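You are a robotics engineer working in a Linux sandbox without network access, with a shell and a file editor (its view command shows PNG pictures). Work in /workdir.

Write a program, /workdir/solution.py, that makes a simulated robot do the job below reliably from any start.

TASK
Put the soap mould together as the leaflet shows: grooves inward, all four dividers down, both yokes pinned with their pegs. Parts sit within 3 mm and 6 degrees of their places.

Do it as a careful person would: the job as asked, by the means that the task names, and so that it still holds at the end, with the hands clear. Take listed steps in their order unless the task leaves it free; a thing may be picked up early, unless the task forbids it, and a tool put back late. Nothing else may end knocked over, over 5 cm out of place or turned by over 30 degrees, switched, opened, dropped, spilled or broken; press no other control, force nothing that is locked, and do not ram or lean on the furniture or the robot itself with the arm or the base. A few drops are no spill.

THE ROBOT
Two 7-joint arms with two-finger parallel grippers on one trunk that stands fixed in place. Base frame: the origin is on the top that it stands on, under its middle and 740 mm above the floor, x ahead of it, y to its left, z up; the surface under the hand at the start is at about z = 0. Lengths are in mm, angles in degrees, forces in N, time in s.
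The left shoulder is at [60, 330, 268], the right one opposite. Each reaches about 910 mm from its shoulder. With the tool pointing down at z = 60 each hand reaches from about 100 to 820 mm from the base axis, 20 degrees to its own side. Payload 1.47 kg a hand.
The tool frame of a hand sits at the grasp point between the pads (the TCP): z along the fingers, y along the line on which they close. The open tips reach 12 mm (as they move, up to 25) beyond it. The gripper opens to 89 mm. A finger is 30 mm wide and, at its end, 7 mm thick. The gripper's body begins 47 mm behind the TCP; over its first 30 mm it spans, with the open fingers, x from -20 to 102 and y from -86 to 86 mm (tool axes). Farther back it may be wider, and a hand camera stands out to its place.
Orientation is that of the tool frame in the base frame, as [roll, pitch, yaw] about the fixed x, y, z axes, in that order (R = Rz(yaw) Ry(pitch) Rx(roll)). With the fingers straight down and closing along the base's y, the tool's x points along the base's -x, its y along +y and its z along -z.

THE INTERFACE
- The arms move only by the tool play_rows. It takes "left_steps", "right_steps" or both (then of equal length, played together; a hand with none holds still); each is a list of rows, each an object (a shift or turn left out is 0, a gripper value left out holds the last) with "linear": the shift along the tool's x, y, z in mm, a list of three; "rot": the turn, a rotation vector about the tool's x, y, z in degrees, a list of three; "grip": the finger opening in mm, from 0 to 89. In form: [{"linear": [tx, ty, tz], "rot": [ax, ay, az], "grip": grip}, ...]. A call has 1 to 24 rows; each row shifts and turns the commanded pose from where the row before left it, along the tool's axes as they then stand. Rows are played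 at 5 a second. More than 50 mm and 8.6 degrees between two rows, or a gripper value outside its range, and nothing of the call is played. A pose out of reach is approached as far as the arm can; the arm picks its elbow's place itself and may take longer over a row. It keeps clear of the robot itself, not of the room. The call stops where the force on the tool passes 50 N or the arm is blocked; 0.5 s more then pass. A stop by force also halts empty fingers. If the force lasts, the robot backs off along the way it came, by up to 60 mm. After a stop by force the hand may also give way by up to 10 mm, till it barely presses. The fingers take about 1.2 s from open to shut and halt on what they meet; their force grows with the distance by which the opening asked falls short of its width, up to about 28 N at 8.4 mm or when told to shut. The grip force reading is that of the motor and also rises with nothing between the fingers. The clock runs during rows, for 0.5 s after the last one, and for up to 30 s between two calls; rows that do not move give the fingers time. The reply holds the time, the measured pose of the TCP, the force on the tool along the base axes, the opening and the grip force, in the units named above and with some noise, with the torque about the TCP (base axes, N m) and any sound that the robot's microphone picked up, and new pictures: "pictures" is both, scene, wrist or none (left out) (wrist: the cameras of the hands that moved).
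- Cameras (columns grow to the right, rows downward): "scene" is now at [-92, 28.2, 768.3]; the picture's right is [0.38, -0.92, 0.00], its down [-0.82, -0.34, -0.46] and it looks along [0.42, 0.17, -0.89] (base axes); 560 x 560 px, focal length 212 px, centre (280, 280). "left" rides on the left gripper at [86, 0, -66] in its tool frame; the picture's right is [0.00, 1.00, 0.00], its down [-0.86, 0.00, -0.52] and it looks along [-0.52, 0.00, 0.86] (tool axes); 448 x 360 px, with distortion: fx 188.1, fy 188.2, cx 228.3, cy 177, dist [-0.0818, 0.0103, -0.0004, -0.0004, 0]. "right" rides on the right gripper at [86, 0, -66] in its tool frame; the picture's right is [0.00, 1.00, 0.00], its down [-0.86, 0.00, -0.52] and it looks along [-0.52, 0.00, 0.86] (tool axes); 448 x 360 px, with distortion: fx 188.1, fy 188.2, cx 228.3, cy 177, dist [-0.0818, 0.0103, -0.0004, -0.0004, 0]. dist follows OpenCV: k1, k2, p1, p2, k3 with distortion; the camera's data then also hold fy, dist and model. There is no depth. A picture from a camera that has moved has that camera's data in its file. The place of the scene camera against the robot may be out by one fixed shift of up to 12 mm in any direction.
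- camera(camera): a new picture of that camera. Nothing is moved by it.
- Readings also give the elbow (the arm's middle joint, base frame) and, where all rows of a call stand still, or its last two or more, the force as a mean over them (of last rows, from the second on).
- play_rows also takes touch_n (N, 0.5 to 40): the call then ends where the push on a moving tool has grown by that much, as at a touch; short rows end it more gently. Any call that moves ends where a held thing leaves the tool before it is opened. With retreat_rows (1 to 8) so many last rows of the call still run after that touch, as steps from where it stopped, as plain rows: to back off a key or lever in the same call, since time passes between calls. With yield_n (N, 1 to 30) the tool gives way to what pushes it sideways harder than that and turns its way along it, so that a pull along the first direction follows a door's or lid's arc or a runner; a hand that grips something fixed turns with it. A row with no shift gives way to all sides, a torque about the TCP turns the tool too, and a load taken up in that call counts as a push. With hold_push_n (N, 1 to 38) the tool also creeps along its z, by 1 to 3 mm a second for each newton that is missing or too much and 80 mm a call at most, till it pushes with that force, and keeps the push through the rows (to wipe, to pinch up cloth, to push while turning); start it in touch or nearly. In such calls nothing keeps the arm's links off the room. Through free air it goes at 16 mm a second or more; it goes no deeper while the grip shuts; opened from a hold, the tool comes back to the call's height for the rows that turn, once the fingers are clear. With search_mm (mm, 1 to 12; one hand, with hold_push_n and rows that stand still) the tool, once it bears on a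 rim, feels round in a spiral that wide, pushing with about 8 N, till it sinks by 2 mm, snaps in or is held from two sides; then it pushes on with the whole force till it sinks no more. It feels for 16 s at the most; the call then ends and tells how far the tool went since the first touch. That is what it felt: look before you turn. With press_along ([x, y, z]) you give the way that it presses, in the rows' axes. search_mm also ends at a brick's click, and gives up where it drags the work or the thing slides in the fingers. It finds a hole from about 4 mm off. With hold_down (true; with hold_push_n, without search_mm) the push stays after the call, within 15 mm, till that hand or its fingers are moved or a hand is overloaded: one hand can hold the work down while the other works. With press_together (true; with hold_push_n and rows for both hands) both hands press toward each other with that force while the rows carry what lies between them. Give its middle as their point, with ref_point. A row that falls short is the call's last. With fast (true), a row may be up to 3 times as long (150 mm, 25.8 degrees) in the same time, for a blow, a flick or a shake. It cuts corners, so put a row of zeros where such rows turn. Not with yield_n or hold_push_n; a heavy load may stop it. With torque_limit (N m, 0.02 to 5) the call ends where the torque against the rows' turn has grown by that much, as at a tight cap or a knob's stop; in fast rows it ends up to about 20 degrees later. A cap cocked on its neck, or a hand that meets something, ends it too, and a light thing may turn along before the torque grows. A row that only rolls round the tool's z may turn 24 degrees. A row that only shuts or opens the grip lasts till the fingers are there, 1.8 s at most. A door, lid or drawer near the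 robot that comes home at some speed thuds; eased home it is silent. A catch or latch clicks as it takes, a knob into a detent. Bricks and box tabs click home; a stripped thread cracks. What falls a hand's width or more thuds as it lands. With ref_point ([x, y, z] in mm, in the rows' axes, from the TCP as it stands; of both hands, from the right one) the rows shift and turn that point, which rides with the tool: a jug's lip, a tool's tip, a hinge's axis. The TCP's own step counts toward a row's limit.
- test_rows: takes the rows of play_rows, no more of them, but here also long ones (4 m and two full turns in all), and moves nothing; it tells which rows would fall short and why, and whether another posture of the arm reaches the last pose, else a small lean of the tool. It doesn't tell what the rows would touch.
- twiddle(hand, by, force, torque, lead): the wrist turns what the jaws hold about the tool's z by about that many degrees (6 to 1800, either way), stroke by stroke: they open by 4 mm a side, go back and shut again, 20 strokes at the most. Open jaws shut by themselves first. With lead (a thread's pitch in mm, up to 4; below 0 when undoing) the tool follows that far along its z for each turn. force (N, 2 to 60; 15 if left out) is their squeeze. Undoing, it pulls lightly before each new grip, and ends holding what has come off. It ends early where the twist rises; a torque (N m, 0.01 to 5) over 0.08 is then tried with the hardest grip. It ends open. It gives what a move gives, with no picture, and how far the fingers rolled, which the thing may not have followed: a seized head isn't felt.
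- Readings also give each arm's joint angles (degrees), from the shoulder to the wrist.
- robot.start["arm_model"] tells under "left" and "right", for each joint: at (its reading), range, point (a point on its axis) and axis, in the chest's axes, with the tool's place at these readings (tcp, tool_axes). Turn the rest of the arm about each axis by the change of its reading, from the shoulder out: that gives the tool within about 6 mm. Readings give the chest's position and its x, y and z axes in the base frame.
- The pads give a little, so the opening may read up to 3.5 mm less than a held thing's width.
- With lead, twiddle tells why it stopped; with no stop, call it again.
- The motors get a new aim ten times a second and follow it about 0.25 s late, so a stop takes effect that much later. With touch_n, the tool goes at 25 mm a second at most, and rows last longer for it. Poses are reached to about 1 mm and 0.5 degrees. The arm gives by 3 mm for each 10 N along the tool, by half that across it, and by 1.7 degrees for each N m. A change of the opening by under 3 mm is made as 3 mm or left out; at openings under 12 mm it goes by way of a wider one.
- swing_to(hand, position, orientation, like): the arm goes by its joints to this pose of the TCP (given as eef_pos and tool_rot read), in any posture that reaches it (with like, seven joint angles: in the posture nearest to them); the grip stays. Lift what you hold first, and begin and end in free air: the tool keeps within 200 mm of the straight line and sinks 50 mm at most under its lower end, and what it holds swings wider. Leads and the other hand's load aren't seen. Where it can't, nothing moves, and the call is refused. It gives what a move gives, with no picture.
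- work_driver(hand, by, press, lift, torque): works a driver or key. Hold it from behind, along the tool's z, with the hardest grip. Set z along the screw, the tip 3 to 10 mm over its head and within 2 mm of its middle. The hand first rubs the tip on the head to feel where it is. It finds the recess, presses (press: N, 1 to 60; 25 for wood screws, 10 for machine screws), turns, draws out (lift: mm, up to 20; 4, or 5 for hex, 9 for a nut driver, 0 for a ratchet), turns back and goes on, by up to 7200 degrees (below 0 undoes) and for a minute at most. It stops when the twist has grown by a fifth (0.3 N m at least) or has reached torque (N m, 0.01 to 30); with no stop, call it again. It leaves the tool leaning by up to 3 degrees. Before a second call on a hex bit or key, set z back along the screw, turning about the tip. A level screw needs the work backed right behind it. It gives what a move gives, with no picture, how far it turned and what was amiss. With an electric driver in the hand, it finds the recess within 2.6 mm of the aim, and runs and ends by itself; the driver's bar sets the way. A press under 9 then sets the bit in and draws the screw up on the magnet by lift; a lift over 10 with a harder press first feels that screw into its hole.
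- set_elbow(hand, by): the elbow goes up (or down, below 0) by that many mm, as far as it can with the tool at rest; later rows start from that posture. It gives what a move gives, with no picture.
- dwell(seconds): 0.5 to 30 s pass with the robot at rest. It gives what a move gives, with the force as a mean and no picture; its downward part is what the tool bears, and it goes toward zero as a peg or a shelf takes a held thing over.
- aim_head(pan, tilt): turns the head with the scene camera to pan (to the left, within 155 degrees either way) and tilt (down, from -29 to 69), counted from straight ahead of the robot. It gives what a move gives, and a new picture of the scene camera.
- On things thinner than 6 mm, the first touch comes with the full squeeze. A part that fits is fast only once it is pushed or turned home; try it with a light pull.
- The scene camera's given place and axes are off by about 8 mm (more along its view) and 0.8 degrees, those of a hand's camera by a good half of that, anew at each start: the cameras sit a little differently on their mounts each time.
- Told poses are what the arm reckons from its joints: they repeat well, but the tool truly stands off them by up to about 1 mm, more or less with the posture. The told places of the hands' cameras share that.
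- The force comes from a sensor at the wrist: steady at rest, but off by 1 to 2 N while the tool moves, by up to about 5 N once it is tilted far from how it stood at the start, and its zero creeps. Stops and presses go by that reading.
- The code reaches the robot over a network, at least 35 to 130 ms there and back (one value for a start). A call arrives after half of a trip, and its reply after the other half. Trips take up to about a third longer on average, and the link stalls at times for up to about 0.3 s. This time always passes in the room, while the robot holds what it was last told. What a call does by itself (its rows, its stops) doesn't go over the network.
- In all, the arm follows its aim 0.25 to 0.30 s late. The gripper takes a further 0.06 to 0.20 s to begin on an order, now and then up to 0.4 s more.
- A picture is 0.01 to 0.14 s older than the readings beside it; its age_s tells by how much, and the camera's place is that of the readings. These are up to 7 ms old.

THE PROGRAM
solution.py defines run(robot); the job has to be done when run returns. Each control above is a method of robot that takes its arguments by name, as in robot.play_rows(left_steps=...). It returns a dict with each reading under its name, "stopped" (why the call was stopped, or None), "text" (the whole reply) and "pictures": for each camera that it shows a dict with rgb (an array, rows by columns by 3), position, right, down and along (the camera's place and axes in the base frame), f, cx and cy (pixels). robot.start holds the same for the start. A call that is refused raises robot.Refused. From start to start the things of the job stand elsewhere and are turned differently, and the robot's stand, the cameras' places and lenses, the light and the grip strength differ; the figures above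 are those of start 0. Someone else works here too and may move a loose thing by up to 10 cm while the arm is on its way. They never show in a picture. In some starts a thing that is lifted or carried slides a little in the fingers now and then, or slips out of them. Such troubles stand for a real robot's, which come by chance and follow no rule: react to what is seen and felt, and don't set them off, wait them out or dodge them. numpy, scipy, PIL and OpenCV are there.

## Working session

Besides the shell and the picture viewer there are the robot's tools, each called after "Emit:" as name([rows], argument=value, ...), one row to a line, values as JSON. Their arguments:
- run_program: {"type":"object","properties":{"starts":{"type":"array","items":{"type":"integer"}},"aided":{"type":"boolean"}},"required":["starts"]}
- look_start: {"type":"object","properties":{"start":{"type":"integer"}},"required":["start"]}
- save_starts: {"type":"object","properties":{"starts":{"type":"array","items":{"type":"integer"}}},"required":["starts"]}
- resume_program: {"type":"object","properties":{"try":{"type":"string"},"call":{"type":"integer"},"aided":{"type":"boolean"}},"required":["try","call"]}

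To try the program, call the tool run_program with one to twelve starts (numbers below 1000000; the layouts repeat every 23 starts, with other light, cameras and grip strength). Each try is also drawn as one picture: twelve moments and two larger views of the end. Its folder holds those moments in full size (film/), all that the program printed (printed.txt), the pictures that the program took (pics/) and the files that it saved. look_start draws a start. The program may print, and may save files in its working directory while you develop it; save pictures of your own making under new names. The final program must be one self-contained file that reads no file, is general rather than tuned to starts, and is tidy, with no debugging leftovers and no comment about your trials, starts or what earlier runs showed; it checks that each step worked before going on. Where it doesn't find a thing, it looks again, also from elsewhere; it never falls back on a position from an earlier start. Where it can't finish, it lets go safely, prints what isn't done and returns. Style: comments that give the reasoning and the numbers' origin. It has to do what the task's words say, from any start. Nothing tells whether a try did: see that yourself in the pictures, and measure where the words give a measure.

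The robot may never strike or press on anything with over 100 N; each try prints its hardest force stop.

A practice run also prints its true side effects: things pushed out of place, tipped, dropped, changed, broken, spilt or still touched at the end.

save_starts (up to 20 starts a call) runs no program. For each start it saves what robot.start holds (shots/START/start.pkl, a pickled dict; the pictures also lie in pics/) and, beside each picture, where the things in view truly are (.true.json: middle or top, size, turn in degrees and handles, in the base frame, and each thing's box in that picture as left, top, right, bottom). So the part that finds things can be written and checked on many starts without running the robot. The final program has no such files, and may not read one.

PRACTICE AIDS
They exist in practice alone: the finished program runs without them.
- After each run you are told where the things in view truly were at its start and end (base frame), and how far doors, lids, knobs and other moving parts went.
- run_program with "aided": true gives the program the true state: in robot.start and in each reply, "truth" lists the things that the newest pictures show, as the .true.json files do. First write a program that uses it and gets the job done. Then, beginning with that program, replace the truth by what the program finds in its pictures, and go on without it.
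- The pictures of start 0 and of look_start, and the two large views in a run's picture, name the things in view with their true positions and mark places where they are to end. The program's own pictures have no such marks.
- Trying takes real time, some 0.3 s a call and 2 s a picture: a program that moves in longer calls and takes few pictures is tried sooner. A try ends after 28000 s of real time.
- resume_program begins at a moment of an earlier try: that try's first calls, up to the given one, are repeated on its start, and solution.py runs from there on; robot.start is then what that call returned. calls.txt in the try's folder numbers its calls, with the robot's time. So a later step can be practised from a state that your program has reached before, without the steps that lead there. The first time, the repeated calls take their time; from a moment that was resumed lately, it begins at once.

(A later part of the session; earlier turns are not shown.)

```bash
cd /workdir; wc -l src/*; cat src/10_geometry.py src/15_consts.py src/20_shapes.py
```

```text
    98 src/10_geometry.py
    37 src/15_consts.py
   100 src/20_shapes.py
   365 src/30_fit.py
   305 src/35_find.py
   194 src/40_arm.py
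   247 src/50_bench.py
   127 src/55_grasps.py
   245 src/60_job.py
   222 src/65_plan.py
    44 src/70_debug.py
  1984 total
import collections
import contextlib
import functools
import itertools

import cv2
import numpy as np
from scipy import ndimage
from scipy.spatial.distance import cdist
from scipy.spatial.transform import Rotation

# ---------------------------------------------------------------- poses
# A pose is a 4 x 4 matrix. Lengths are in mm, angles in degrees, forces in N.


def pose(at=(0, 0, 0), turn=(0, 0, 0)):
    """The pose at a point, turned by a rotation vector."""
    T = np.eye(4)
    T[:3, :3] = cv2.Rodrigues(np.radians(turn))[0]
    T[:3, 3] = at
    return T


def shift(x=0.0, y=0.0, z=0.0):
    return pose((x, y, z))


def spin(x=0.0, y=0.0, z=0.0):
    return pose(turn=(x, y, z))


def frame(at, y, up):
    """The pose at a point with this y axis, and its z axis as near to `up` as can be."""
    x = np.cross(y, up)
    T = pose(at)
    T[:3, :3] = np.transpose([v / norm(v) for v in (x, y, np.cross(x, y))])
    return T


def inv(T):
    out = np.eye(4)
    out[:3, :3] = T[:3, :3].T
    out[:3, 3] = -T[:3, :3].T @ T[:3, 3]
    return out


def apply(T, points):
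    return np.asarray(points, float) @ T[:3, :3].T + T[:3, 3]


def turn_of(R):
    return np.degrees(Rotation.from_matrix(R[:3, :3]).as_rotvec())


def offset(T, T0):
    """Shift and turn that lead from T0 to T, in the axes that both are given in."""
    return np.r_[T[:3, 3] - T0[:3, 3], turn_of(T[:3, :3] @ T0[:3, :3].T)]


def moved(T, step):
    """T shifted and turned about its own origin: the reverse of offset."""
    out = pose(T[:3, 3] + step[:3], step[3:])
    out[:3, :3] = out[:3, :3] @ T[:3, :3]
    return out


def yaw_of(T):
    return np.degrees(np.arctan2(T[1, 0], T[0, 0]))


def wrap(angle, period=360.0):
    return (angle + period / 2) % period - period / 2


def norm(v):
    return np.linalg.norm(v, axis=-1)


def box(x, y, z):
    """An upright box as its two corners; a single number stands for -it to +it."""
    return np.array([(-r, r) if np.isscalar(r) else sorted(r) for r in (x, y, z)], float).T


def corners(b):
    return np.array(list(itertools.product(*b.T)))


def skin(b, step=15.0):
    """Points spread over a box's faces."""
    grid = np.array(list(itertools.product(
        *(np.linspace(low, high, int(np.ceil((high - low) / step)) + 1) for low, high in b.T))))
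    return grid[((grid == b[0]) | (grid == b[1])).any(1)]


def box_distance(points, boxes):
    """From points to the nearest of some boxes; below zero inside one."""
    beyond = np.maximum(boxes[:, 0] - points[:, None], points[:, None] - boxes[:, 1])
    return (norm(np.maximum(beyond, 0)) + np.minimum(beyond.max(-1), 0)).min(1)


# ---------------------------------------------------------------- the robot
# Links in the arm's plane as (out, up) at zero angles, from robot.start['arm_model'].
UPPER_ARM, FOREARM, WRIST = np.array([52.5, 293.0]), np.array([-77.5, 342.5]), np.array([76.0, 247.0])
# The hand camera in the tool frame, as told: it leans 31 degrees toward the fingers.
HAND_CAMERA = shift(86.5, 0, -66.5) @ spin(y=-31.14) @ spin(z=90)
# Likely errors, as three shifts and three turns: a camera on its mount, an arm at its told pose.
CAMERA_MOUNT = np.array([4, 4, 8, 0.35, 0.35, 0.35])
ARM_SLACK = np.array([0.35, 0.35, 0.35, 0.04, 0.04, 0.04])
EDGE_NOISE = 0.4                # pixels, on a clear edge


def tip_reach(opening):
    """How far the finger tips stand beyond the TCP: they come forward on an arc as they shut."""
    return np.interp(opening, (0, 20, 40, 60, 75, 89), (25, 24.8, 23.3, 20, 16.5, 12))


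def gripper_boxes(opening):
    """The hand in the tool frame, as its camera shows it: tips, fingers, links, body."""
    tip, half = tip_reach(opening), opening / 2
    pieces = [(15, half, half + 7, tip - 17, tip), (15, half, half + 12, tip - 37, tip - 15),
              (18, half + 2, half + 22, tip - 50, tip - 35), (18, half + 2, half + 42, -50, tip - 45)]
    return np.array([box(x, (s * y0, s * y1), (z0, z1)) for x, y0, y1, z0, z1 in pieces for s in (1, -1)]
                    + [box((-20, 45), 86, (-120, -47))])


def hand_boxes(opening):
    """The fingers, the knuckles, the body and the camera, in the tool frame."""
    rest = [box((-22, 45), min(86, opening / 2 + 48), (-80, -47)), box(40, 52, (-170, -80)),
            box((45, 104), 25, (-105, -47))]
    return np.array([*gripper_boxes(opening)[:-1], *rest])


@functools.cache
def hand_skin(opening):
    return np.concatenate([skin(b) for b in hand_boxes(opening)])


class Shape:
    """A part as boxes less cut-outs, with the edges that a camera can see on it.

    Its origin is the middle of its underside, x runs along it and y through its thickness.
    `falls` are the turns that bring it onto the other faces on which it can come to rest.
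    """

    def __init__(self, name, colour, solids, cuts=(), rings=(), rods=(), falls=()):
        self.name, self.colour, self.rods = name, colour, rods
        self.bounds = np.array([np.min(solids, (0, 1)), np.max(solids, (0, 1))])
        self.size = self.bounds[1] - self.bounds[0]
        grid = [np.unique(np.array([*solids, *cuts])[:, :, k]) for k in range(3)]
        mids = np.stack(np.meshgrid(*[(g[1:] + g[:-1]) / 2 for g in grid], indexing='ij'), -1)
        full = np.zeros(mids.shape[:3], bool)
        for blocks, value in ((solids, True), (cuts, False)):
            for b in blocks:
                full[((mids > b[0]) & (mids < b[1])).all(-1)] = value
        self.boxes = self._merge_cells(grid, full)
        self.hull = np.array(solids)
        outer = corners(self.bounds) * (np.sqrt(2), np.sqrt(2), 1) if rods else corners(self.bounds)
        self.rests = [shift(z=-apply(T, outer)[:, 2].min()) @ T for T in (np.eye(4), *falls)]
        edges = [] if rods else self._find_edges(grid, full)
        for x, y, z, radius in rings:
            a = np.linspace(0, 2 * np.pi, 13)
            # The chords' middles, where they are sampled, lie on the circle.
            r = radius / np.cos(a[1] / 2)
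            rim = np.c_[x + r * np.cos(a), y + r * np.sin(a), np.full(13, z)]
            edges += list(zip(rim[:-1], rim[1:]))
        self.edges = np.array(edges)

    @staticmethod
    def _merge_cells(grid, full):
        left, boxes = full.copy(), []
        while left.any():
            lo = np.argwhere(left)[0]
            hi = lo + 1
            for k in (2, 1, 0):
                while hi[k] < full.shape[k]:
                    hi[k] += 1
                    if not full[tuple(map(slice, lo, hi))].all():
                        hi[k] -= 1
                        break
            left[tuple(map(slice, lo, hi))] = False
            boxes.append([[g[i] for g, i in zip(grid, end)] for end in (lo, hi)])
        return np.array(boxes)

    @staticmethod
    def _find_edges(grid, full):
        """A grid line is an edge where one or three of the four cells round it are filled."""
        edges = []
        for k in range(3):
            a, b = (k + 1) % 3, (k + 2) % 3
            f = np.pad(full.transpose(k, a, b), 1).astype(int)
            odd = (f[:, 1:, 1:] + f[:, :-1, 1:] + f[:, 1:, :-1] + f[:, :-1, :-1]) % 2
            for i, j in np.argwhere(odd.any(0)):
                for run in np.flatnonzero(np.diff(odd[:, i, j])).reshape(-1, 2):
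                    ends = np.zeros((2, 3))
                    ends[:, k], ends[:, a], ends[:, b] = grid[k][run], grid[a][i], grid[b][j]
                    edges.append(ends)
        return edges

    def edges_from(self, eye):
        """The edges, with the outlines of the round pieces as they show from a point."""
        edges = list(self.edges)
        for radius, z0, z1 in self.rods:
            a = np.arctan2(eye[1], eye[0])
            half = np.arccos(radius / max(norm(eye[:2]), radius))
            for b in (a - half, a + half):
                edges.append([[radius * np.cos(b), radius * np.sin(b), z] for z in (z0, z1)])
        return np.array(edges)


# ---------------------------------------------------------------- the kit
# Sizes come from fitting these shapes to close-up pictures; the play is 0.5 to 1 mm a side.
POCKET_Y, POCKET_FLOOR, BASE_TOP, RIM = 45.5, 11.0, 20.0, 77.0
END_X, DIVIDER_X = (-104.2, 104.2), (-58.5, -19.5, 19.5, 58.5)
HOLDER_X, HOLDER_FLOOR = (-105, -55, -5, 45), 4.0
YOKE_LEGS, PEG_SHANK = 16.0, 30.0

BASE = Shape('mould base', 'red', [box(150, 72, (0, BASE_TOP))],
             [box(130.5, (y - 8.5, y + 8.5), (POCKET_FLOOR, BASE_TOP)) for y in (-POCKET_Y, POCKET_Y)])
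# The grooves face -y.
SIDE = Shape('grooved side', 'ochre', [box(130, 8, (0, 66))],
             [box((x - half, x + half), (-8, -2.9), (0, 66))
              for places, half in ((END_X, 9.75), (DIVIDER_X, 3.25)) for x in places],
             falls=[spin(x=90), spin(x=-90)])
END = Shape('end block', 'red', [box(41.5, 9, (0, 56.5))], rings=[(0, 0, 56.5, 4.4)],
            falls=[spin(x=90), spin(y=90)])
DIVIDER = Shape('divider', 'steel', [box(41.6, 2.5, (0, 56)), box(15.7, 2.5, (56, 76))], falls=[spin(x=90)])
YOKE = Shape('yoke', 'blue', [box(68, 10, (0, 30))], [box(54, 10, (0, YOKE_LEGS))], rings=[(0, 0, 30, 4.4)],
             falls=[spin(x=90), spin(x=180)])
# A round piece hides at least as much as the square box that fits inside it.
PEG = Shape('peg', 'red', [box(2.3, 2.3, (0, PEG_SHANK)), box(6.3, 6.3, (PEG_SHANK, 49))],
            rings=[(0, 0, PEG_SHANK, 9), (0, 0, 45.7, 9)], rods=[(3.3, 2, PEG_SHANK), (9, PEG_SHANK, 45.7)],
            falls=[spin(x=90), spin(x=180)])
HOLDER = Shape('divider holder', 'green', [box(130, 50, (0, 18))],
               [box((x - 3.25, x + 3.25), 42.5, (HOLDER_FLOOR, 18)) for x in HOLDER_X],
               rings=[(105, y, 18, 4.6) for y in (-25, 25)])
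```

```bash
cd /workdir; cat src/30_fit.py src/35_find.py
```

```text
# ---------------------------------------------------------------- pictures
class Camera:
    """What has been learnt about how a camera truly sits on its mount."""

    def __init__(self):
        self.error = np.zeros(6)                # shift and turn, in the camera's own axes
        self.table_hue = np.zeros(2)


class View:
    """A picture, the pose it was taken from, and the hand in it."""

    def __init__(self, picture, camera, hand, opening=89.0):
        self.camera, self.hand, self.opening = camera, hand, opening
        self.rgb = picture['rgb'].astype(np.float32)
        axes = np.array([picture[k] for k in ('right', 'down', 'along')], float).T
        self.told = pose(picture['position'], turn_of(axes))
        self.tool = self.told @ inv(HAND_CAMERA)
        self.focal = np.array([picture['f'], picture['fy']])
        self.centre = np.array([picture['cx'], picture['cy']]) - 0.5   # told from the pixels' corner
        self.dist = picture['dist']
        self.slack = np.zeros(6)                # how far the arm stood off its told pose

    @property
    def eye(self):
        error = self.camera.error + self.slack
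        return self.told @ pose(error[:3], error[3:])

    @property
    def true_tool(self):
        return self.eye @ inv(HAND_CAMERA @ pose(self.camera.error[:3], self.camera.error[3:]))

    def as_told(self, T):
        """What the arm's readings would be with the tool truly at a pose near this one."""
        return self.tool @ inv(self.true_tool) @ T

    def pixels(self, q):
        """Where points, given in the camera's axes, show in the picture."""
        k1, k2, p1, p2 = self.dist[:4]
        depth = np.maximum(q[..., 2], 1e-3)
        x, y = np.clip(q[..., 0] / depth, -4, 4), np.clip(q[..., 1] / depth, -4, 4)
        r2 = x * x + y * y
        d = 1 + k1 * r2 + k2 * r2 * r2
        u = x * d + 2 * p1 * x * y + p2 * (r2 + 2 * x * x)
        v = y * d + 2 * p2 * x * y + p1 * (r2 + 2 * y * y)
        return np.stack([u, v], -1) * self.focal + self.centre

    def project(self, points):
        return self.pixels(apply(inv(self.eye), points))

    def inside(self, uv, margin=3):
        h, w = self.rgb.shape[:2]
        return ((uv > margin) & (uv < (w - 1 - margin, h - 1 - margin))).all(-1)

    def shows(self, points):
        """The points' pixels, and which of them are in the picture and not behind the hand."""
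        q = apply(inv(self.eye), points)
        uv = self.pixels(q)
        ok = self.inside(uv) & (q[..., 2] > 15)
        return uv, ok & (sample(self.hand_mask, uv) == 0)

    def outline(self, T, boxes, grow):
        """The pixels that the boxes cover."""
        mask = np.zeros(self.rgb.shape[:2], np.uint8)
        blend = np.linspace(0, 1, 7)[:, None, None, None]
        for b in boxes:
            q = apply(inv(self.eye) @ T, corners(b))
            q = (q[:, None] * blend + q * (1 - blend)).reshape(-1, 3)
            q = q[q[:, 2] > 0.4 * norm(q[:, :2])]
            if len(q) > 2:
                cv2.fillConvexPoly(mask, cv2.convexHull(np.rint(self.pixels(q)).astype(np.int32)), 255)
        return cv2.dilate(mask, np.ones((2 * grow + 1, 2 * grow + 1), np.uint8))

    def hand_mask(self):
        return self.outline(self.tool, gripper_boxes(self.opening), 4)

    def hue(self):
        """Red against green and green against blue, which shade leaves much the same."""
        log = np.log(cv2.GaussianBlur(self.rgb, (0, 0), 1.0) + 3)
        return log[..., :2] - log[..., 1:]

    def colours(self):
        """How much each pixel looks like each material, judged against the table's hue."""
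        a, b = np.moveaxis(self.hue - self.camera.table_hue, -1, 0).astype(np.float32)
        # Shade and gloss draw each wood out into a slanting band of hues; the limits run between the bands.
        red = ramp(a - 0.42 * b, 0.05, 0.10)
        return {'red': red,
                'ochre': ramp(a - 0.27 * b, 0.025, 0.055) * ramp(b, 0.0, 0.07) * (1 - red),
                'green': ramp(-a, 0.10, 0.18) * ramp(b - a, 0.0, 0.08),
                'steel': 0.4 + 0.6 * ramp(-a, 0.03, 0.08),   # grey, or whatever it mirrors
                'blue': ramp(-b, 0.36, 0.48),
                'table': ramp(np.abs(a - 0.3 * b), 0.06, 0.03) * ramp(np.abs(b - 0.05), 0.2, 0.13)}

    def blockers(self):
        fat = gripper_boxes(self.opening) + np.array([[-1.2], [1.2]])
        return [(self.tool, fat)]


def ramp(value, zero, one):
    return np.clip((value - zero) / (one - zero), 0, 1)


def sample(image, uv):
    flat = uv.reshape(-1, 2).astype(np.float32)
    count = len(flat)
    flat = np.pad(flat, ((0, 1024 - count % 1024), (0, 0))).reshape(-1, 1024, 2)
    out = cv2.remap(image, flat, None, cv2.INTER_LINEAR, borderMode=cv2.BORDER_REPLICATE)
    return out.reshape(-1, *image.shape[2:])[:count].reshape(*uv.shape[:-1], *image.shape[2:])


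def hidden(eye, points, blockers):
    """Which points lie behind one of the boxes, as seen from the eye."""
    out = np.zeros(len(points), bool)
    for T, boxes in blockers:
        back = inv(T)
        start = apply(back, eye)
        ray = (apply(back, points) - start)[:, None] + 1e-9
        # The boxes are shrunk a little so that they do not hide their own edges.
        t0, t1 = (boxes[:, 0] + 0.05 - start) / ray, (boxes[:, 1] - 0.05 - start) / ray
        enter, leave = np.minimum(t0, t1).max(-1), np.maximum(t0, t1).min(-1)
        out |= ((enter < leave) & (enter < 1) & (enter > 0)).any(-1)
    return out


# ---------------------------------------------------------------- fitting shapes to pictures
class Body:
    """A thing with a pose: on the table (no parent), on another body, or in a hand.

    In a hand, its parent is its pose in the tool frame when the fingers shut.
    """

    def __init__(self, shape, T, sigma, parent=None):
        self.shape = shape
        self.lost = False                       # whether it has to be looked for anew
        self.put(T, sigma, parent)

    def put(self, T, sigma, parent=None):
        """Expect it at T, to within sigma (three shifts, three turns), in its parent's axes."""
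        self.T, self.expected, self.sigma, self.parent = T, T, np.array(sigma, float), parent

    def frame(self, view=None):
        if self.parent is None:
            return np.eye(4)
        return view.true_tool @ self.parent if self.held else self.parent.world(view)

    def world(self, view=None):
        return self.frame(view) @ self.T

    @property
    def middle(self):
        return apply(self.world(), self.shape.bounds.mean(0))

    @property
    def held(self):
        return isinstance(self.parent, np.ndarray)

    @property
    def in_hand(self):
        return self.parent @ self.T

    @property
    def root(self):
        return self.parent.root if isinstance(self.parent, Body) else self


class Edges:
    """Points on a body's edges that a view shows, and where the picture has those edges."""

    def __init__(self, view, body, blockers, step=7.0):
        self.view, self.body = view, body
        T = body.world(view)
        to_camera = inv(view.eye) @ T
        ends = body.shape.edges_from(inv(to_camera)[:3, 3])
        lengths = norm(ends[:, 1] - ends[:, 0])
        # Cut the edges into pieces of about `step` pixels at their nearest.
        nearest = np.maximum(norm(apply(to_camera, ends.mean(1))) - lengths / 4, 50)
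        counts = np.ceil(lengths * view.focal[0] / nearest / step).astype(int)
        edge = np.repeat(np.arange(len(ends)), counts)
        along = np.concatenate([(np.arange(n) + 0.5) / n for n in counts])
        run = (ends[:, 1] - ends[:, 0])[edge]
        points = ends[edge, 0] + run * along[:, None]
        piece = run / counts[edge, None]
        uv = view.pixels(apply(to_camera, points))
        span = (view.pixels(apply(to_camera, points + piece / 2)) - uv) * 2
        keep = view.inside(uv) & (apply(to_camera, points)[:, 2] > 15) & (norm(span) > 0.8)
        keep[keep] = ~hidden(view.eye[:3, 3], apply(T, points[keep]), blockers)
        self.points, self.uv, self.span, self.edge = points[keep], uv[keep], span[keep], edge[keep]
        self.along = along[keep]
        self.length = norm(self.span)
        self.normal = self.span[:, ::-1] * (1, -1) / self.length[:, None]

    def gaps(self, others):
        """Pixels from each point to the next edge beside it."""
        uv, normal, length = (np.concatenate([getattr(e, k) for e in others])
                              for k in ('uv', 'normal', 'length'))
        own = np.concatenate([e.edge if e is self else -np.ones(len(e.edge)) for e in others])
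        tangent = self.span / self.length[:, None]
        across = np.abs(self.normal @ uv.T - (self.normal * self.uv).sum(1)[:, None])
        along = np.abs(tangent @ uv.T - (tangent * self.uv).sum(1)[:, None])
        beside = ((along < length / 2 + 0.2) & (np.abs(self.normal @ normal.T) > 0.8)
                  & (self.edge[:, None] != own))
        return np.where(beside, across, 99).min(1, initial=99)

    def measure(self, reach, others):
        """Look up to `reach` pixels to both sides for the clearest change of colour."""
        steps = np.arange(-2 * reach - 3, 2 * reach + 3.5) / 2
        uv = (self.uv[:, None, None] + self.normal[:, None, None] * steps[:, None, None]
              + self.span[:, None, None] * np.linspace(-0.35, 0.35, 5)[:, None])
        profile = sample(self.view.rgb, uv).mean(2)
        level = profile.mean((1, 2))[:, None] + 25
        change = profile[:, 3:] + profile[:, 2:-1] - profile[:, 1:-2] - profile[:, :-3]
        steps = steps[:-3] + 0.75
        # Shadows change the brightness only, so a change of hue counts for more.
        hue = profile.mean(1, keepdims=True) + 1
        hue /= norm(hue)[..., None]
        bright = (change * hue).sum(-1)
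        strength = np.sqrt(bright ** 2 + 4 * norm(change - bright[..., None] * hue) ** 2) / level
        mid = strength[:, 1:-1]
        peaks = np.where((mid >= strength[:, :-2]) & (mid >= strength[:, 2:]), mid, 0)
        rank = np.minimum(peaks, 0.4 + peaks / 10) * np.exp(-(steps[1:-1] / reach) ** 2)
        rows, best = np.arange(len(rank)), rank.argmax(1)
        a, b, c = (strength[rows, best + k] for k in range(3))
        self.found = steps[best + 1] + np.clip((a - c) / (a - 2 * b + c - 1e-9), -1, 1) / 4
        self.peaks, self.strength = peaks, peaks[rows, best]
        # Edges under 3 pixels apart blur into each other; faint ones drown in the grain.
        self.apart = np.clip((self.gaps(others) - 1.5) / 2, 0.03, 1)
        self.weight = (self.apart * np.clip(self.length / 6, 0, 1)
                       * np.clip((self.strength - 0.08) / 0.3, 0, 1))

    def residual(self):
        q = apply(inv(self.view.eye) @ self.body.world(self.view), self.points)
        return ((self.view.pixels(q) - self.uv) * self.normal).sum(1) - self.found, q


def trace(view, bodies, scenery, reach):
    blockers = view.blockers() + [(b.world(view), b.shape.boxes) for b in {*bodies, *scenery}]
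    traces = [e for e in (Edges(view, b, blockers) for b in bodies) if len(e.uv)]
    for e in traces:
        e.measure(reach, traces)
    return traces


def fit(views, shown, scenery=(), reaches=(4, 3, 2, 2), calibrate=False, only=None):
    """Move the bodies till their edges lie on the pictures' edges (robust Gauss-Newton).

    With `calibrate` the cameras' mounts are fitted too; with `only`, nothing moves but that body
    and what it carries. Returns the edges as last measured.
    """
    bodies = [only] if only else shown
    cameras = list({v.camera: 0 for v in views}) if calibrate else []
    loose = [] if only else views
    sigma = np.concatenate([b.sigma for b in bodies] + [CAMERA_MOUNT for _ in cameras]
                           + [ARM_SLACK for _ in loose])
    slots = {key: 6 * k + np.arange(6) for k, key in enumerate([*bodies, *cameras, *loose])}
    traces = []
    for reach in reaches:
        traces = [e for view in views for e in trace(view, shown, scenery, reach)]
        for cut in (1.5 * reach, reach, 0.6 * reach):
            state = np.concatenate([offset(b.T, b.expected) for b in bodies]
                                   + [c.error for c in cameras] + [v.slack for v in loose])
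            H, g = np.diag(sigma ** -2.0), state / sigma ** 2
            for e in traces:
                r, q = e.residual()
                columns, J = jacobian(e, q, slots)
                w = e.weight * np.clip(1 - (r / cut) ** 2, 0, 1) ** 2 / EDGE_NOISE ** 2
                H[np.ix_(columns, columns)] += J.T @ (J * w[:, None])
                g[columns] += J.T @ (r * w)
            step = -np.linalg.solve(H, g)
            for b in bodies:
                b.T = moved(b.T, step[slots[b]])
            for c in cameras:
                c.error = c.error + step[slots[c]]
            for v in loose:
                v.slack = v.slack + step[slots[v]]
    spread = np.sqrt(np.diag(np.linalg.inv(H)))
    for key in [*bodies, *cameras]:
        key.spread = spread[slots[key]]
    return traces


def jacobian(e, q, slots):
    """How the edge points' residuals change with the unknowns that they depend on."""
    view = e.view
    here = view.pixels(q)
    slope = np.stack([((view.pixels(q + d) - here) * e.normal).sum(1) / 0.01
                      for d in np.eye(3) * 0.01], 1)
    blocks, body, eye = {}, e.body, inv(view.eye)
    while isinstance(body, Body):
        frame = eye @ body.frame(view)
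        arm = q - apply(frame, body.T[:3, 3])
        blocks[body] = np.c_[slope @ frame[:3, :3], np.radians(np.cross(arm, slope)) @ frame[:3, :3]]
        body = body.parent
    blocks[view.camera] = -np.c_[slope, np.radians(np.cross(q, slope))]
    if body is None:
        blocks[view] = blocks[view.camera]
    keys = [k for k in blocks if k in slots]
    return np.concatenate([slots[k] for k in keys]), np.hstack([blocks[k] for k in keys])


def leverage(traces, body):
    """The body's three loosest ways, how they move each edge point, and the say that each point has.

    Long edges tell nothing of how far along them a thing lies, so the few short ones count for more.
    """
    ways = np.argsort(body.sigma)[3:]
    J = np.concatenate([jacobian(e, e.residual()[1], {body: np.arange(6)})[1][:, ways] for e in traces])
    weight = np.concatenate([e.apart * np.minimum(e.length, 6) for e in traces])
    # A way that moves less than some 30 pixels of edge by 3 pixels is left to the expectation.
    known = J.T @ (J * weight[:, None]) + np.diag(270 / body.sigma[ways] ** 2)
    return ways, J, weight * (J @ np.linalg.inv(known) * J).sum(1) / 6 + weight / (2 * weight.sum() + 20)


def sweep(views, body, shown, scenery, reach=14):
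    """Try a grid of poses in the body's three loosest ways; returns the one at which most edges match.

    The fine fit only finds the nearest edge, which may be the wrong one of several side by side.
    """
    traces = [e for view in views for e in trace(view, shown, scenery, reach)]
< truncated lines 324-413 >
...:
        xy = lattice(self.LOW, self.HIGH, self.CELL)
        points = at_height(xy, 0)
        bare = np.zeros(xy.shape[:2], bool)
        for view in views:
            uv, ok = view.shows(points)
            wood = cv2.erode(cv2.medianBlur(view.colours['table'], 5), np.ones((3, 3), np.uint8))
            bare |= ok & (sample(wood, uv) > 0.5) & (norm(points - view.eye[:3, 3]) < 800)
        # Specks of the table's colour turn up elsewhere too; the table is the one wide patch.
        wide = ndimage.binary_opening(bare, iterations=5)
        patches = ndimage.label(ndimage.binary_dilation(wide, iterations=7))[0] * wide
        table = patches == np.bincount(patches[wide]).argmax()
        self.low, self.high = xy[table].min(0), xy[table].max(0)
        # Walls run 25 mm beyond the far and left edges. The far one can pass for table, which is 840 deep.
        self.high[0] = min(self.high[0], self.low[0] + 840)
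        self.walls = self.high + 25
        free = table | (bare & ndimage.binary_dilation(table, iterations=5))
        for body in known:
            local = apply(inv(body.world()), points)
            free |= (np.abs(local[..., :2]) < body.shape.size[:2] / 2 + 10).all(-1)
        # What is left on the far half, and is over 120 mm across, is the leaflet or the pot.
        cores = (ndimage.distance_transform_edt(~free) * self.CELL > 60) & (xy[..., 0] > 450)
        taken = ~free & (ndimage.distance_transform_edt(~cores) * self.CELL < 85) & (xy[..., 1] > self.low[1])
        space = ndimage.distance_transform_edt(~taken) - ndimage.distance_transform_edt(taken)
        self.space = (space * self.CELL).astype(np.float32)

    def space_at(self, xy):
        """The distance from points on the table to the nearest such thing; below zero within one."""
        return sample(self.space, ((xy - self.LOW) / self.CELL)[..., ::-1])

    def distance(self, points):
        """From points in the air. The pot is 130 mm high; the leaflet, 265, leans back by a half."""
        z = points[:, 2]
        xy = points[:, :2] - np.outer(np.where(z > 140, 0.45 * z, 0), (1, 0))
        return np.maximum(self.space_at(xy), z - 270)


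class Chart:
    """The table, or a square of it, on which the pictures are laid over one another."""

    def __init__(self, views, room, middle=(0, 0), half=np.inf):
        self.views, self.room, self.middle, self.half = views, room, middle, half
        self.xy = lattice(np.maximum(room.low, np.subtract(middle, half)),
                          np.minimum(room.high, np.add(middle, half)), CELL)
        # The leaflet shows look-alikes of all the parts; only close views tell them from things at its foot.
        self.allowed = room.space_at(self.xy) > (-5 if half == np.inf else -30)

    def share(self, colour, heights, known):
        """How much each cell has that colour at all these heights, leaving out what known things cover."""
        points = np.array([at_height(self.xy, h) for h in heights])
        total, weight = np.zeros((2, *points.shape[:3]), np.float32)
        for view in self.views:
            uv, ok = view.shows(points)
            covered = np.zeros(view.rgb.shape[:2], np.uint8)
            for body in known:
                covered |= view.outline(body.world(view), body.shape.boxes, 2)
            # The floor is red too, so rays that pass the table's edge tell nothing.
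            eye = view.eye[:3, 3]
            ends = (eye + (points - eye) * eye[2] / (eye[2] - points[..., 2:]))[..., :2]
            ok &= ((ends > self.room.low + 12) & (ends < self.room.high - 12)).all(-1)
            w = (ok & (sample(covered, uv) == 0)) * (400 / norm(points - eye)) ** 2
            total += w * sample(view.colours[colour], uv)
            weight += w
        return (total / (weight + 0.05)).min(0)

    def candidates(self, shape, rest, known, count):
        """The likeliest poses for a shape lying as in `rest`: its colour inside, another around."""
        extent = apply(rest, corners(shape.bounds))
        half, middle = np.ptp(extent, axis=0)[:2] / 2, extent.mean(0)
        # Only a cell right under the thing has its colour at both the foot and the top of its bulk.
        bulk = apply(rest, max(shape.boxes, key=lambda b: np.prod(b[1] - b[0])))[:, 2]
        share = self.share(shape.colour, np.interp((0.15, 0.85), (0, 1), bulk), known)
        span = CELL * int((norm(half) + 30) / CELL)
        grid = lattice((-span, -span), (span + 1, span + 1), CELL)
        yaws = np.arange(0, 180, np.clip(300 / half.max(), 2, 30))
        scores = []
        for yaw in yaws:
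            beyond = (np.abs(grid @ spin(z=yaw)[:2, :2]) - half).max(-1)
            inside, around = ramp(beyond, 1, -2), ramp(np.abs(beyond - 9), 9, 6)
            kernel = inside / inside.sum() - around / around.sum()
            scores.append(cv2.filter2D(share, -1, kernel.astype(np.float32), borderType=cv2.BORDER_CONSTANT))
        best, turn = np.max(scores, 0) * self.allowed, np.argmax(scores, 0)
        for _ in range(count):
            if best.max() < 0.1:
                return
            cell = np.unravel_index(best.argmax(), best.shape)
            for half_turn in (0, 180):
                yield pose((*self.xy[cell], 0), (0, 0, yaws[turn[cell]] + half_turn)) @ shift(*-middle[:2]) @ rest
            best[norm(self.xy - self.xy[cell]) < max(20, half.max() / 2)] = 0


def likeness(views, body, scenery):
    """How much the pictures have the body's colour where they should show it."""
    grid = np.array(list(itertools.product((0.15, 0.5, 0.85), repeat=3)))
    boxes = body.shape.boxes
    points = (boxes[:, :1] + grid * (boxes[:, 1:] - boxes[:, :1])).reshape(-1, 3)
    volume = np.repeat(np.prod(boxes[:, 1] - boxes[:, 0], 1), len(grid))
    hit = total = 0.0
    for view in views:
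        world = apply(body.world(view), points)
        uv, ok = view.shows(world)
        ok &= ~hidden(view.eye[:3, 3], world, [(b.world(view), b.shape.boxes) for b in scenery if b is not body])
        weight = ok * volume / volume.sum() * (400 / norm(world - view.eye[:3, 3])) ** 2
        hit += (weight * sample(view.colours[body.shape.colour], uv)).sum()
        total += weight.sum()
    return hit / (total + 0.02)


def family(body, bodies):
    """A body and all that rests on it."""
    return [body] + [b for b in bodies if b.root is body and b is not body]


def settle(views, body, bodies):
    """Fit one body with what it carries, and say from 0 to 1 how well the pictures match it."""
    body.T = sweep(views, body, family(body, bodies), bodies)
    traces = fit(views, family(body, bodies), bodies, (3, 2), only=body)
    return agreement(traces) * np.sqrt(likeness(views, body, bodies))


class Clues:
    """What in a view may belong to a lost part: its colour, and the edges that no known thing accounts for."""
    WAYS = 8                                    # directions of edges

    def __init__(self, view, colour, known, cloud):
        self.view, self.colour = view, view.colours[colour]
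        uv, ok = view.shows(cloud)
        self.depth = np.full(np.add(view.rgb.shape[:2], 2) // 3, np.inf)
        np.minimum.at(self.depth, tuple(uv[ok].T[::-1].astype(int) // 3), norm(cloud[ok] - view.eye[:3, 3]))
        taken = view.hand_mask.copy()
        for e in trace(view, known, known, 1):
            lines = np.rint(np.stack([e.uv - e.span / 2, e.uv + e.span / 2], 1)).astype(np.int32)
            cv2.polylines(taken, list(lines), False, 255, 3)
        level = cv2.GaussianBlur(np.log(view.rgb + 25), (0, 0), 0.9)
        slopes = np.gradient(3 * level - 2 * level.mean(2, keepdims=True), axis=(1, 0))
        whole = norm(np.hypot(*slopes)) + 1e-6
        self.edges = []
        for angle in np.arange(self.WAYS) * np.pi / self.WAYS:
            across = norm(slopes[1] * np.cos(angle) - slopes[0] * np.sin(angle))
            self.edges.append((ramp(across, 0.03, 0.12) * (across / whole) ** 6 * (taken == 0)).astype(np.float32))

    def blur(self, pixels):
        wide = np.ones((2 * pixels + 1, 2 * pixels + 1), np.uint8)
        self.near = np.array([cv2.GaussianBlur(cv2.dilate(e, wide), (0, 0), 0.7 + pixels / 2) for e in self.edges])

    def read(self, points, runs):
        """For points on edges that run this way: whether they show, and the edge and colour found there."""
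        view, eye = self.view, inv(self.view.eye).astype(np.float32)
        q, way = points @ eye[:3, :3].T + eye[:3, 3], runs @ eye[:3, :3].T
        uv = view.pixels(q)
        u, v = np.moveaxis(np.clip(uv + 0.5, 0, np.subtract(view.rgb.shape[1::-1], 1)).astype(int), -1, 0)
        shows = view.inside(uv) & (view.hand_mask[v, u] == 0) & (norm(q) < self.depth[v // 3, u // 3] + 9)
        across = way[..., :2] * q[..., 2:] - q[..., :2] * way[..., 2:]
        angle = np.rint(np.arctan2(across[..., 1], across[..., 0]) / np.pi * self.WAYS).astype(int) % self.WAYS
        return shows, self.near[angle, v, u], self.colour[v, u]


def tumbles(views, shape, known, middle, spread):
    """Likely poses of a thing that may have fallen on or against others.

    Random poses are let down onto what is known to be there, and the best are varied ever more finely.
    """
    cloud = np.concatenate([apply(b.world(), skin(piece, 2.5)) for b in known for piece in b.shape.boxes])
    clues = [Clues(view, shape.colour, known, cloud) for view in views]
    heights = np.zeros((400, 400), np.float32)
    cell = lambda p: tuple(np.clip((p[..., k] - middle[k]) / CELL + 200, 0, 399).astype(int) for k in (0, 1))
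    np.maximum.at(heights, cell(cloud), cloud[:, 2])
    # Points spread evenly along the edges, and as many inside the thing.
    edges = shape.edges_from((0, 500, 0)) - shape.bounds.mean(0)
    runs = edges[:, 1] - edges[:, 0]
    steps = np.interp((np.arange(40) + 0.5) / 40, np.r_[0, np.cumsum(norm(runs))] / norm(runs).sum(), range(len(runs) + 1))
    rim, runs = edges[steps.astype(int), 0] + runs[steps.astype(int)] * (steps % 1)[:, None], runs[steps.astype(int)]
    bulk = max(shape.boxes, key=lambda b: np.prod(b[1] - b[0])) - shape.bounds.mean(0)
    inner = bulk[0] + (bulk[1] - bulk[0]) * np.array(list(itertools.product((0.15, 0.5, 0.85), (0.5,), (0.2, 0.8))))
    points, runs = np.r_[rim, inner].astype(np.float32), np.r_[runs, inner].astype(np.float32)
    feet = np.concatenate([skin(b, 14) for b in shape.hull]).astype(np.float32) - shape.bounds.mean(0)

    def judge(xy, turns):
        R = turns.as_matrix().astype(np.float32).transpose(0, 2, 1)
        low = feet @ R + at_height(xy, 0)[:, None]
        at = np.c_[xy, (heights[cell(low)] - low[..., 2]).max(1)].astype(np.float32)
        shows, edge, colour = np.array([c.read(points @ R + at[:, None], runs @ R) for c in clues]).swapaxes(0, 1)
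        mean = lambda value, part: (shows * value)[..., part].sum((0, 2)) / (shows[..., part].sum((0, 2)) + 0.2 * shows[:, 0, part].size)
        return at, mean(edge, slice(len(rim))) + 0.4 * mean(colour, slice(len(rim), None))

    count = 60000
    xy = middle + CHANCE.normal(0, spread, (count, 2))
    # Half of them lie level; the others lean, mostly about their length.
    lean = CHANCE.normal(0, (30, 10, 0), (count, 3)) * (np.arange(count) % 2)[:, None]
    turns = (Rotation.from_rotvec(np.outer(CHANCE.uniform(0, 360, count), (0, 0, 1)), True) * Rotation.from_rotvec(lean, True)
             * Rotation.from_matrix(np.array(shape.rests)[CHANCE.integers(len(shape.rests), size=count), :3, :3]))
    for pixels, keep in ((3, 600), (2, 200), (2, 80), (1, 30), (1, 12), (0, 6)):
        for c in clues:
            c.blur(pixels)
        at, score = map(np.concatenate, zip(*(judge(xy[k:k + 3000], turns[k:k + 3000]) for k in range(0, len(xy), 3000))))
        # Only the best of each cluster goes on, so that one good guess does not crowd out the others.
        ends = turns.apply(shape.size * (0.5, 0, 0)), turns.apply(shape.size * (0, 0, 0.5))
        best = []
        for k in np.argsort(-score)[:6000]:
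            if len(best) < keep and all(norm(at[best] - at[k]) + norm(ends[1][best] - ends[1][k])
                                        + np.minimum(*(norm(ends[0][best] - s * ends[0][k]) for s in (1, -1))) > 14):
                best.append(k)
        found = [pose(at[k], turns[k].as_rotvec(True)) @ shift(*-shape.bounds.mean(0)) for k in best]
        again = np.repeat(best, 12000 // keep if keep > 50 else 200)
        size = (0.7 + pixels) * CHANCE.uniform(0, 1.6, (len(again), 1))
        xy = xy[again] + size * CHANCE.normal(0, 1, (len(again), 2))
        turns = turns[again] * Rotation.from_rotvec(size * CHANCE.normal(0, 90 / shape.size[[2, 0, 0]].clip(40), (len(again), 3)), True)
    return found


def turn_hole_up(views, body):
    """An end block looks the same either way up but for its hole: turn it over if that shows at the other side."""
    def dark(T):
        total = 0.0
        for view in views:
            uv, ok = view.shows(apply(T, [(x, 0, END.size[2]) for x in (0, -12, 12)]))
            ray = apply(inv(T), view.eye[:3, 3]) - (0, 0, END.size[2])
            hole, *face = sample(view.rgb, uv).mean(1)
            if ok.all() and ray[2] > 0.3 * norm(ray):
                total += (0.75 - hole / np.mean(face)) * ray[2] / norm(ray) * (200 / norm(ray)) ** 2
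        return total

    flip = shift(z=END.size[2]) @ spin(x=180)
    if body.shape is END and dark(body.world() @ flip) > dark(body.world()) + 0.1:
        body.put(body.T @ flip, body.sigma, body.parent)
        return True
    return False


def search(chart, body, bodies, guesses, rests, slanting=False):
    """Try the body at the guesses and the likeliest places; leave it at the best, and return that match.

    Where it may be `slanting` and none of these is convincing, it is tried in all ways.
    """
    shape, others = body.shape, [b for b in bodies if b.root is not body]
    best = [-1.0, body.T]

    def attempt(poses, sigma, lead):
        bar = best[0] + lead
        for T in poses:
            body.put(T, sigma)
            match = settle(chart.views, body, bodies)
            if match > max(bar, best[0]):
                best[:] = match, body.T

    attempt(guesses, ON_TABLE, 0)
    for rest in rests:
        attempt(chart.candidates(shape, rest, others, min(3, len(chart.views))), ON_TABLE, 0.04)
    if slanting and best[0] < SURE:
        at = apply(best[1], shape.bounds.mean(0))
        attempt([pose(at, (0, 0, yaw)) @ shift(*-at) @ best[1] for yaw in range(24, 360, 24)], ON_TABLE, 0)
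    if slanting and best[0] < SURE:
        middle = chart.middle if chart.half < np.inf else at[:2]
        # The nearest views do; with more freedom a wrong pose fits better too, so it has to lead clearly.
        near = sorted(chart.views, key=lambda v: norm(v.eye[:2, 3] - middle) - 500 * v.shows([(*middle, 0)])[1][0])
        attempt(tumbles(near[:5], shape, others, middle, 60), FALLEN, 0.05)
    body.put(best[1], ON_TABLE)
    return best[0]
```

```bash
cd /workdir; cat src/40_arm.py
```

```text
# ---------------------------------------------------------------- the arms
class Trouble(Exception):
    """A step did not work out; the text says how."""


def upright(at, heading):
    """The tool pointing down at a point, its camera looking along the heading."""
    return pose(at, (0, 0, heading)) @ spin(y=180)


def above(T, by):
    """A tool pose raised along the pads' plane, as steeply as that allows."""
    return shift(*by * frame((0, 0, 0), T[:3, 1], (0, 0, 1))[:3, 2]) @ T


class Arm:
    def __init__(self, robot, name, readings):
        self.robot, self.name, self.readings = robot, name, readings
        self.side = 1 if name == 'left' else -1
        model = readings['arm_model'][name]
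        self.points = np.array(model['point']) + readings['chest position']
        self.axes, self.zero, self.limits = (np.array(model[k]) for k in ('axis', 'at', 'range'))
        self.tool = pose(np.add(model['tcp'], readings['chest position']),
                         turn_of(np.transpose(model['tool_axes'])))
        self.shoulder = self.points[1]
        self.camera = Camera()
        self.aim = self.pose                    # rows add up from the commanded pose
        self.load = self.grasp = None           # the body in the fingers, and how it was taken
        self.misses = 0                         # how often that has failed to go into its place
        self.berths = []                        # postures to wait in while the other arm works
        self.grudges = []                       # tool poses that did not work out

    @property
    def pose(self):
        T = pose(self.readings[self.name + '_eef_pos'])
        T[:3, :3] = Rotation.from_euler('xyz', self.readings[self.name + '_tool_rot'], True).as_matrix()
        return T

    @property
    def force(self):
        return np.array(self.readings[self.name + '_ft_force'])

    @property
    def opening(self):
        return self.readings[self.name + '_gripper_width']

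    @property
    def joints(self):
        return np.array(self.readings[self.name + '_joint angles'])

    def chain(self, joints):
        """The tool's pose, and the joints' points and axes, at these joint angles."""
        T, points, axes = np.eye(4), [], []
        for point, axis, change in zip(self.points, self.axes, joints - self.zero):
            points.append(apply(T, point))
            axes.append(T[:3, :3] @ axis)
            link = pose(turn=axis * change)
            link[:3, 3] = point - link[:3, :3] @ point
            T = T @ link
        return T @ self.tool, np.array(points), np.array(axes)

    def rough_posture(self, T):
        """Joint angles from the triangle of upper arm and forearm, as if the tool pointed straight down."""
        x, y, z = apply(T, (0, 0, -WRIST[1])) - self.shoulder
        azimuth = np.degrees(np.arctan2(y, x))
        wrist = np.array([np.hypot(x, y) - WRIST[0], z])
        a, b = norm(UPPER_ARM), norm(FOREARM)
        d = np.clip(norm(wrist), 100, a + b - 10)
        lean = lambda v: np.degrees(np.arctan2(*v))
        opposite = lambda p, q, r: np.degrees(np.arccos((p * p + q * q - r * r) / (2 * p * q)))
        j2 = lean(wrist) - opposite(a, d, b) - lean(UPPER_ARM)
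        j4 = 180 - opposite(a, b, d) + lean(UPPER_ARM) - lean(FOREARM)
        j7 = self.side * wrap(yaw_of(T) - azimuth)
        return np.array([-self.side * azimuth, j2, 0, j4, 0, 180 - j2 - j4, j7])

    def posture(self, T, like=None):
        """Joint angles for a pose, with the elbow straight up or as in `like`; None if it is out of reach."""
        joints = self.rough_posture(T) if like is None else like
        # Newton's method; a degree counts as much as 5 mm.
        scale = np.repeat((1, 5), 3)
        for _ in range(15):
            here, points, axes = self.chain(joints)
            error = offset(T, here) * scale
            if norm(error) < 0.5:
                joints = wrap(joints)
                # The arm is straight with the fourth joint at 23 degrees, and steers badly near that.
                return joints if self.leeway(joints).min() > 1 and joints[3] > 40 else None
            J = (np.c_[np.radians(np.cross(axes, here[:3, 3] - points)), axes] * scale).T
            J[:, 2] = 0
            step = J.T @ np.linalg.solve(J @ J.T + 0.01 * np.eye(6), error)
            joints = joints + step * min(1, 30 / np.abs(step).max())
        return None

    def leeway(self, joints):
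        return np.minimum(joints - self.limits[:, 0], self.limits[:, 1] - joints)

    def limbs(self, joints):
        """Wrist, forearm, upper arm and the shoulder's housing as balls: centres and radii."""
        tool, points, axes = self.chain(joints)
        knots = [apply(tool, (0, 0, -170)), apply(tool, (0, 0, -WRIST[1])), points[5], points[3], points[1]]
        steps = np.r_[0, 0.5, 1, 1.5, np.linspace(2, 4, 13)]
        centres = np.transpose([np.interp(steps, range(5), k) for k in np.transpose(knots)])
        housing = points[1] - self.side * 60 * axes[1] + np.outer((0, 0.3), points[3] - points[1])
        return np.r_[centres, housing], np.r_[np.interp(steps, range(5), (45, 48, 55, 72, 72)), 73, 73]

    def note(self, reply):
        """Take in a reply. Returns why the call was stopped, if it was."""
        self.readings.update(reply)
        stopped = reply['stopped']
        if stopped or norm(offset(self.pose, self.aim)) > 6:
            self.aim, stopped = self.pose, stopped or 'it fell short of its aim'
        # The pads give by 3.5 mm at most, so any narrower opening has nothing in it.
        if self.load and self.opening < self.grasp.width - 3.6:
            part = self.unload()
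            part.lost = True
            raise Trouble(f'the {part.shape.name} has slipped out of the fingers')
        return stopped

    def unload(self):
        """Count the held part as standing where it is now, and return it."""
        part, self.load = self.load, None
        part.put(self.pose @ part.in_hand, ON_TABLE)
        return part

    def swing(self, joints):
        """Go to a posture by the joints, which also undoes any drift of the elbow and of the aim."""
        T = self.chain(joints)[0]
        angles = Rotation.from_matrix(T[:3, :3]).as_euler('xyz', True)
        try:
            reply = self.robot.swing_to(hand=self.name, position=T[:3, 3].tolist(),
                                        orientation=angles.tolist(), like=joints.tolist())
        except self.robot.Refused as refused:
            log('REFUSED', self.name, self.joints, joints, refused)  #DBG
            # A swing wants more room than rows do; 2.5 degrees of a joint make a row of 40 mm at most.
            way = np.linspace(self.joints, joints, int(np.abs(joints - self.joints).max() / 2.5) + 2)
            return self.follow([self.chain(j)[0] for j in way[1:]], 45)
        self.aim = T
        return self.note(reply)

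    def go(self, way, goal=None):
        """Rise straight to the first posture, swing through the others, and come down straight to the goal."""
        top = self.chain(way[0])[0]
        stopped = norm(offset(top, self.aim)) > 3 and self.move(top)
        for a, b in zip(way, way[1:]):
            # A swing keeps near its chord, so a wide one is made in pieces.
            for joints in np.linspace(a, b, int(np.abs(b - a)[:6].max() / 70) + 2)[1:]:
                stopped = stopped or self.swing(joints)
        if not stopped and goal is not None and norm(offset(goal, self.aim)) > 0.1:
            stopped = self.move(goal, 20)
        if stopped:
            raise Trouble(f'the {self.name} arm was stopped on its way: {stopped}')

    def play(self, poses, grip=None, **options):
        """Play one row for each pose. Returns why the call was stopped, if it was."""
        for first in range(0, len(poses), 24):
            rows = []
            for T in poses[first:first + 24]:
                step = inv(self.aim) @ T
                rows.append({'linear': step[:3, 3].tolist(), 'rot': turn_of(step).tolist()})
                self.aim = T
            if grip is not None:
                rows[0]['grip'] = float(grip)
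            stopped = self.note(self.robot.play_rows(**{self.name + '_steps': rows}, **options))
            if stopped:
                return stopped
        return None

    def follow(self, stops, step=30.0, turn=6.0, **options):
        """Go straight from pose to pose, in rows of at most this many mm and degrees."""
        poses = []
        for start, end in zip([self.aim, *stops], stops):
            way = offset(end, start)
            count = max(1, int(np.ceil(max(norm(way[:3]) / step, norm(way[3:]) / turn))))
            poses += [moved(start, way * k / count) for k in range(1, count + 1)]
        return self.play(poses, **options)

    def move(self, T, step=30.0, **options):
        return self.follow([T], step, **options)

    def lift(self, by, step=30.0, **options):
        return self.move(shift(z=by) @ self.aim, step, **options)

    def back(self, by, step=30.0):
        """Draw the fingers out along the way that they point."""
        return self.move(self.aim @ shift(z=-by), step)

    def grip(self, opening):
        self.note(self.robot.play_rows(**{self.name + '_steps': [{'grip': float(opening)}]}))

    def look(self):
        picture = self.robot.camera(camera=self.name)['pictures'][self.name]
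        return View(picture, self.camera, self.name, self.opening)
```

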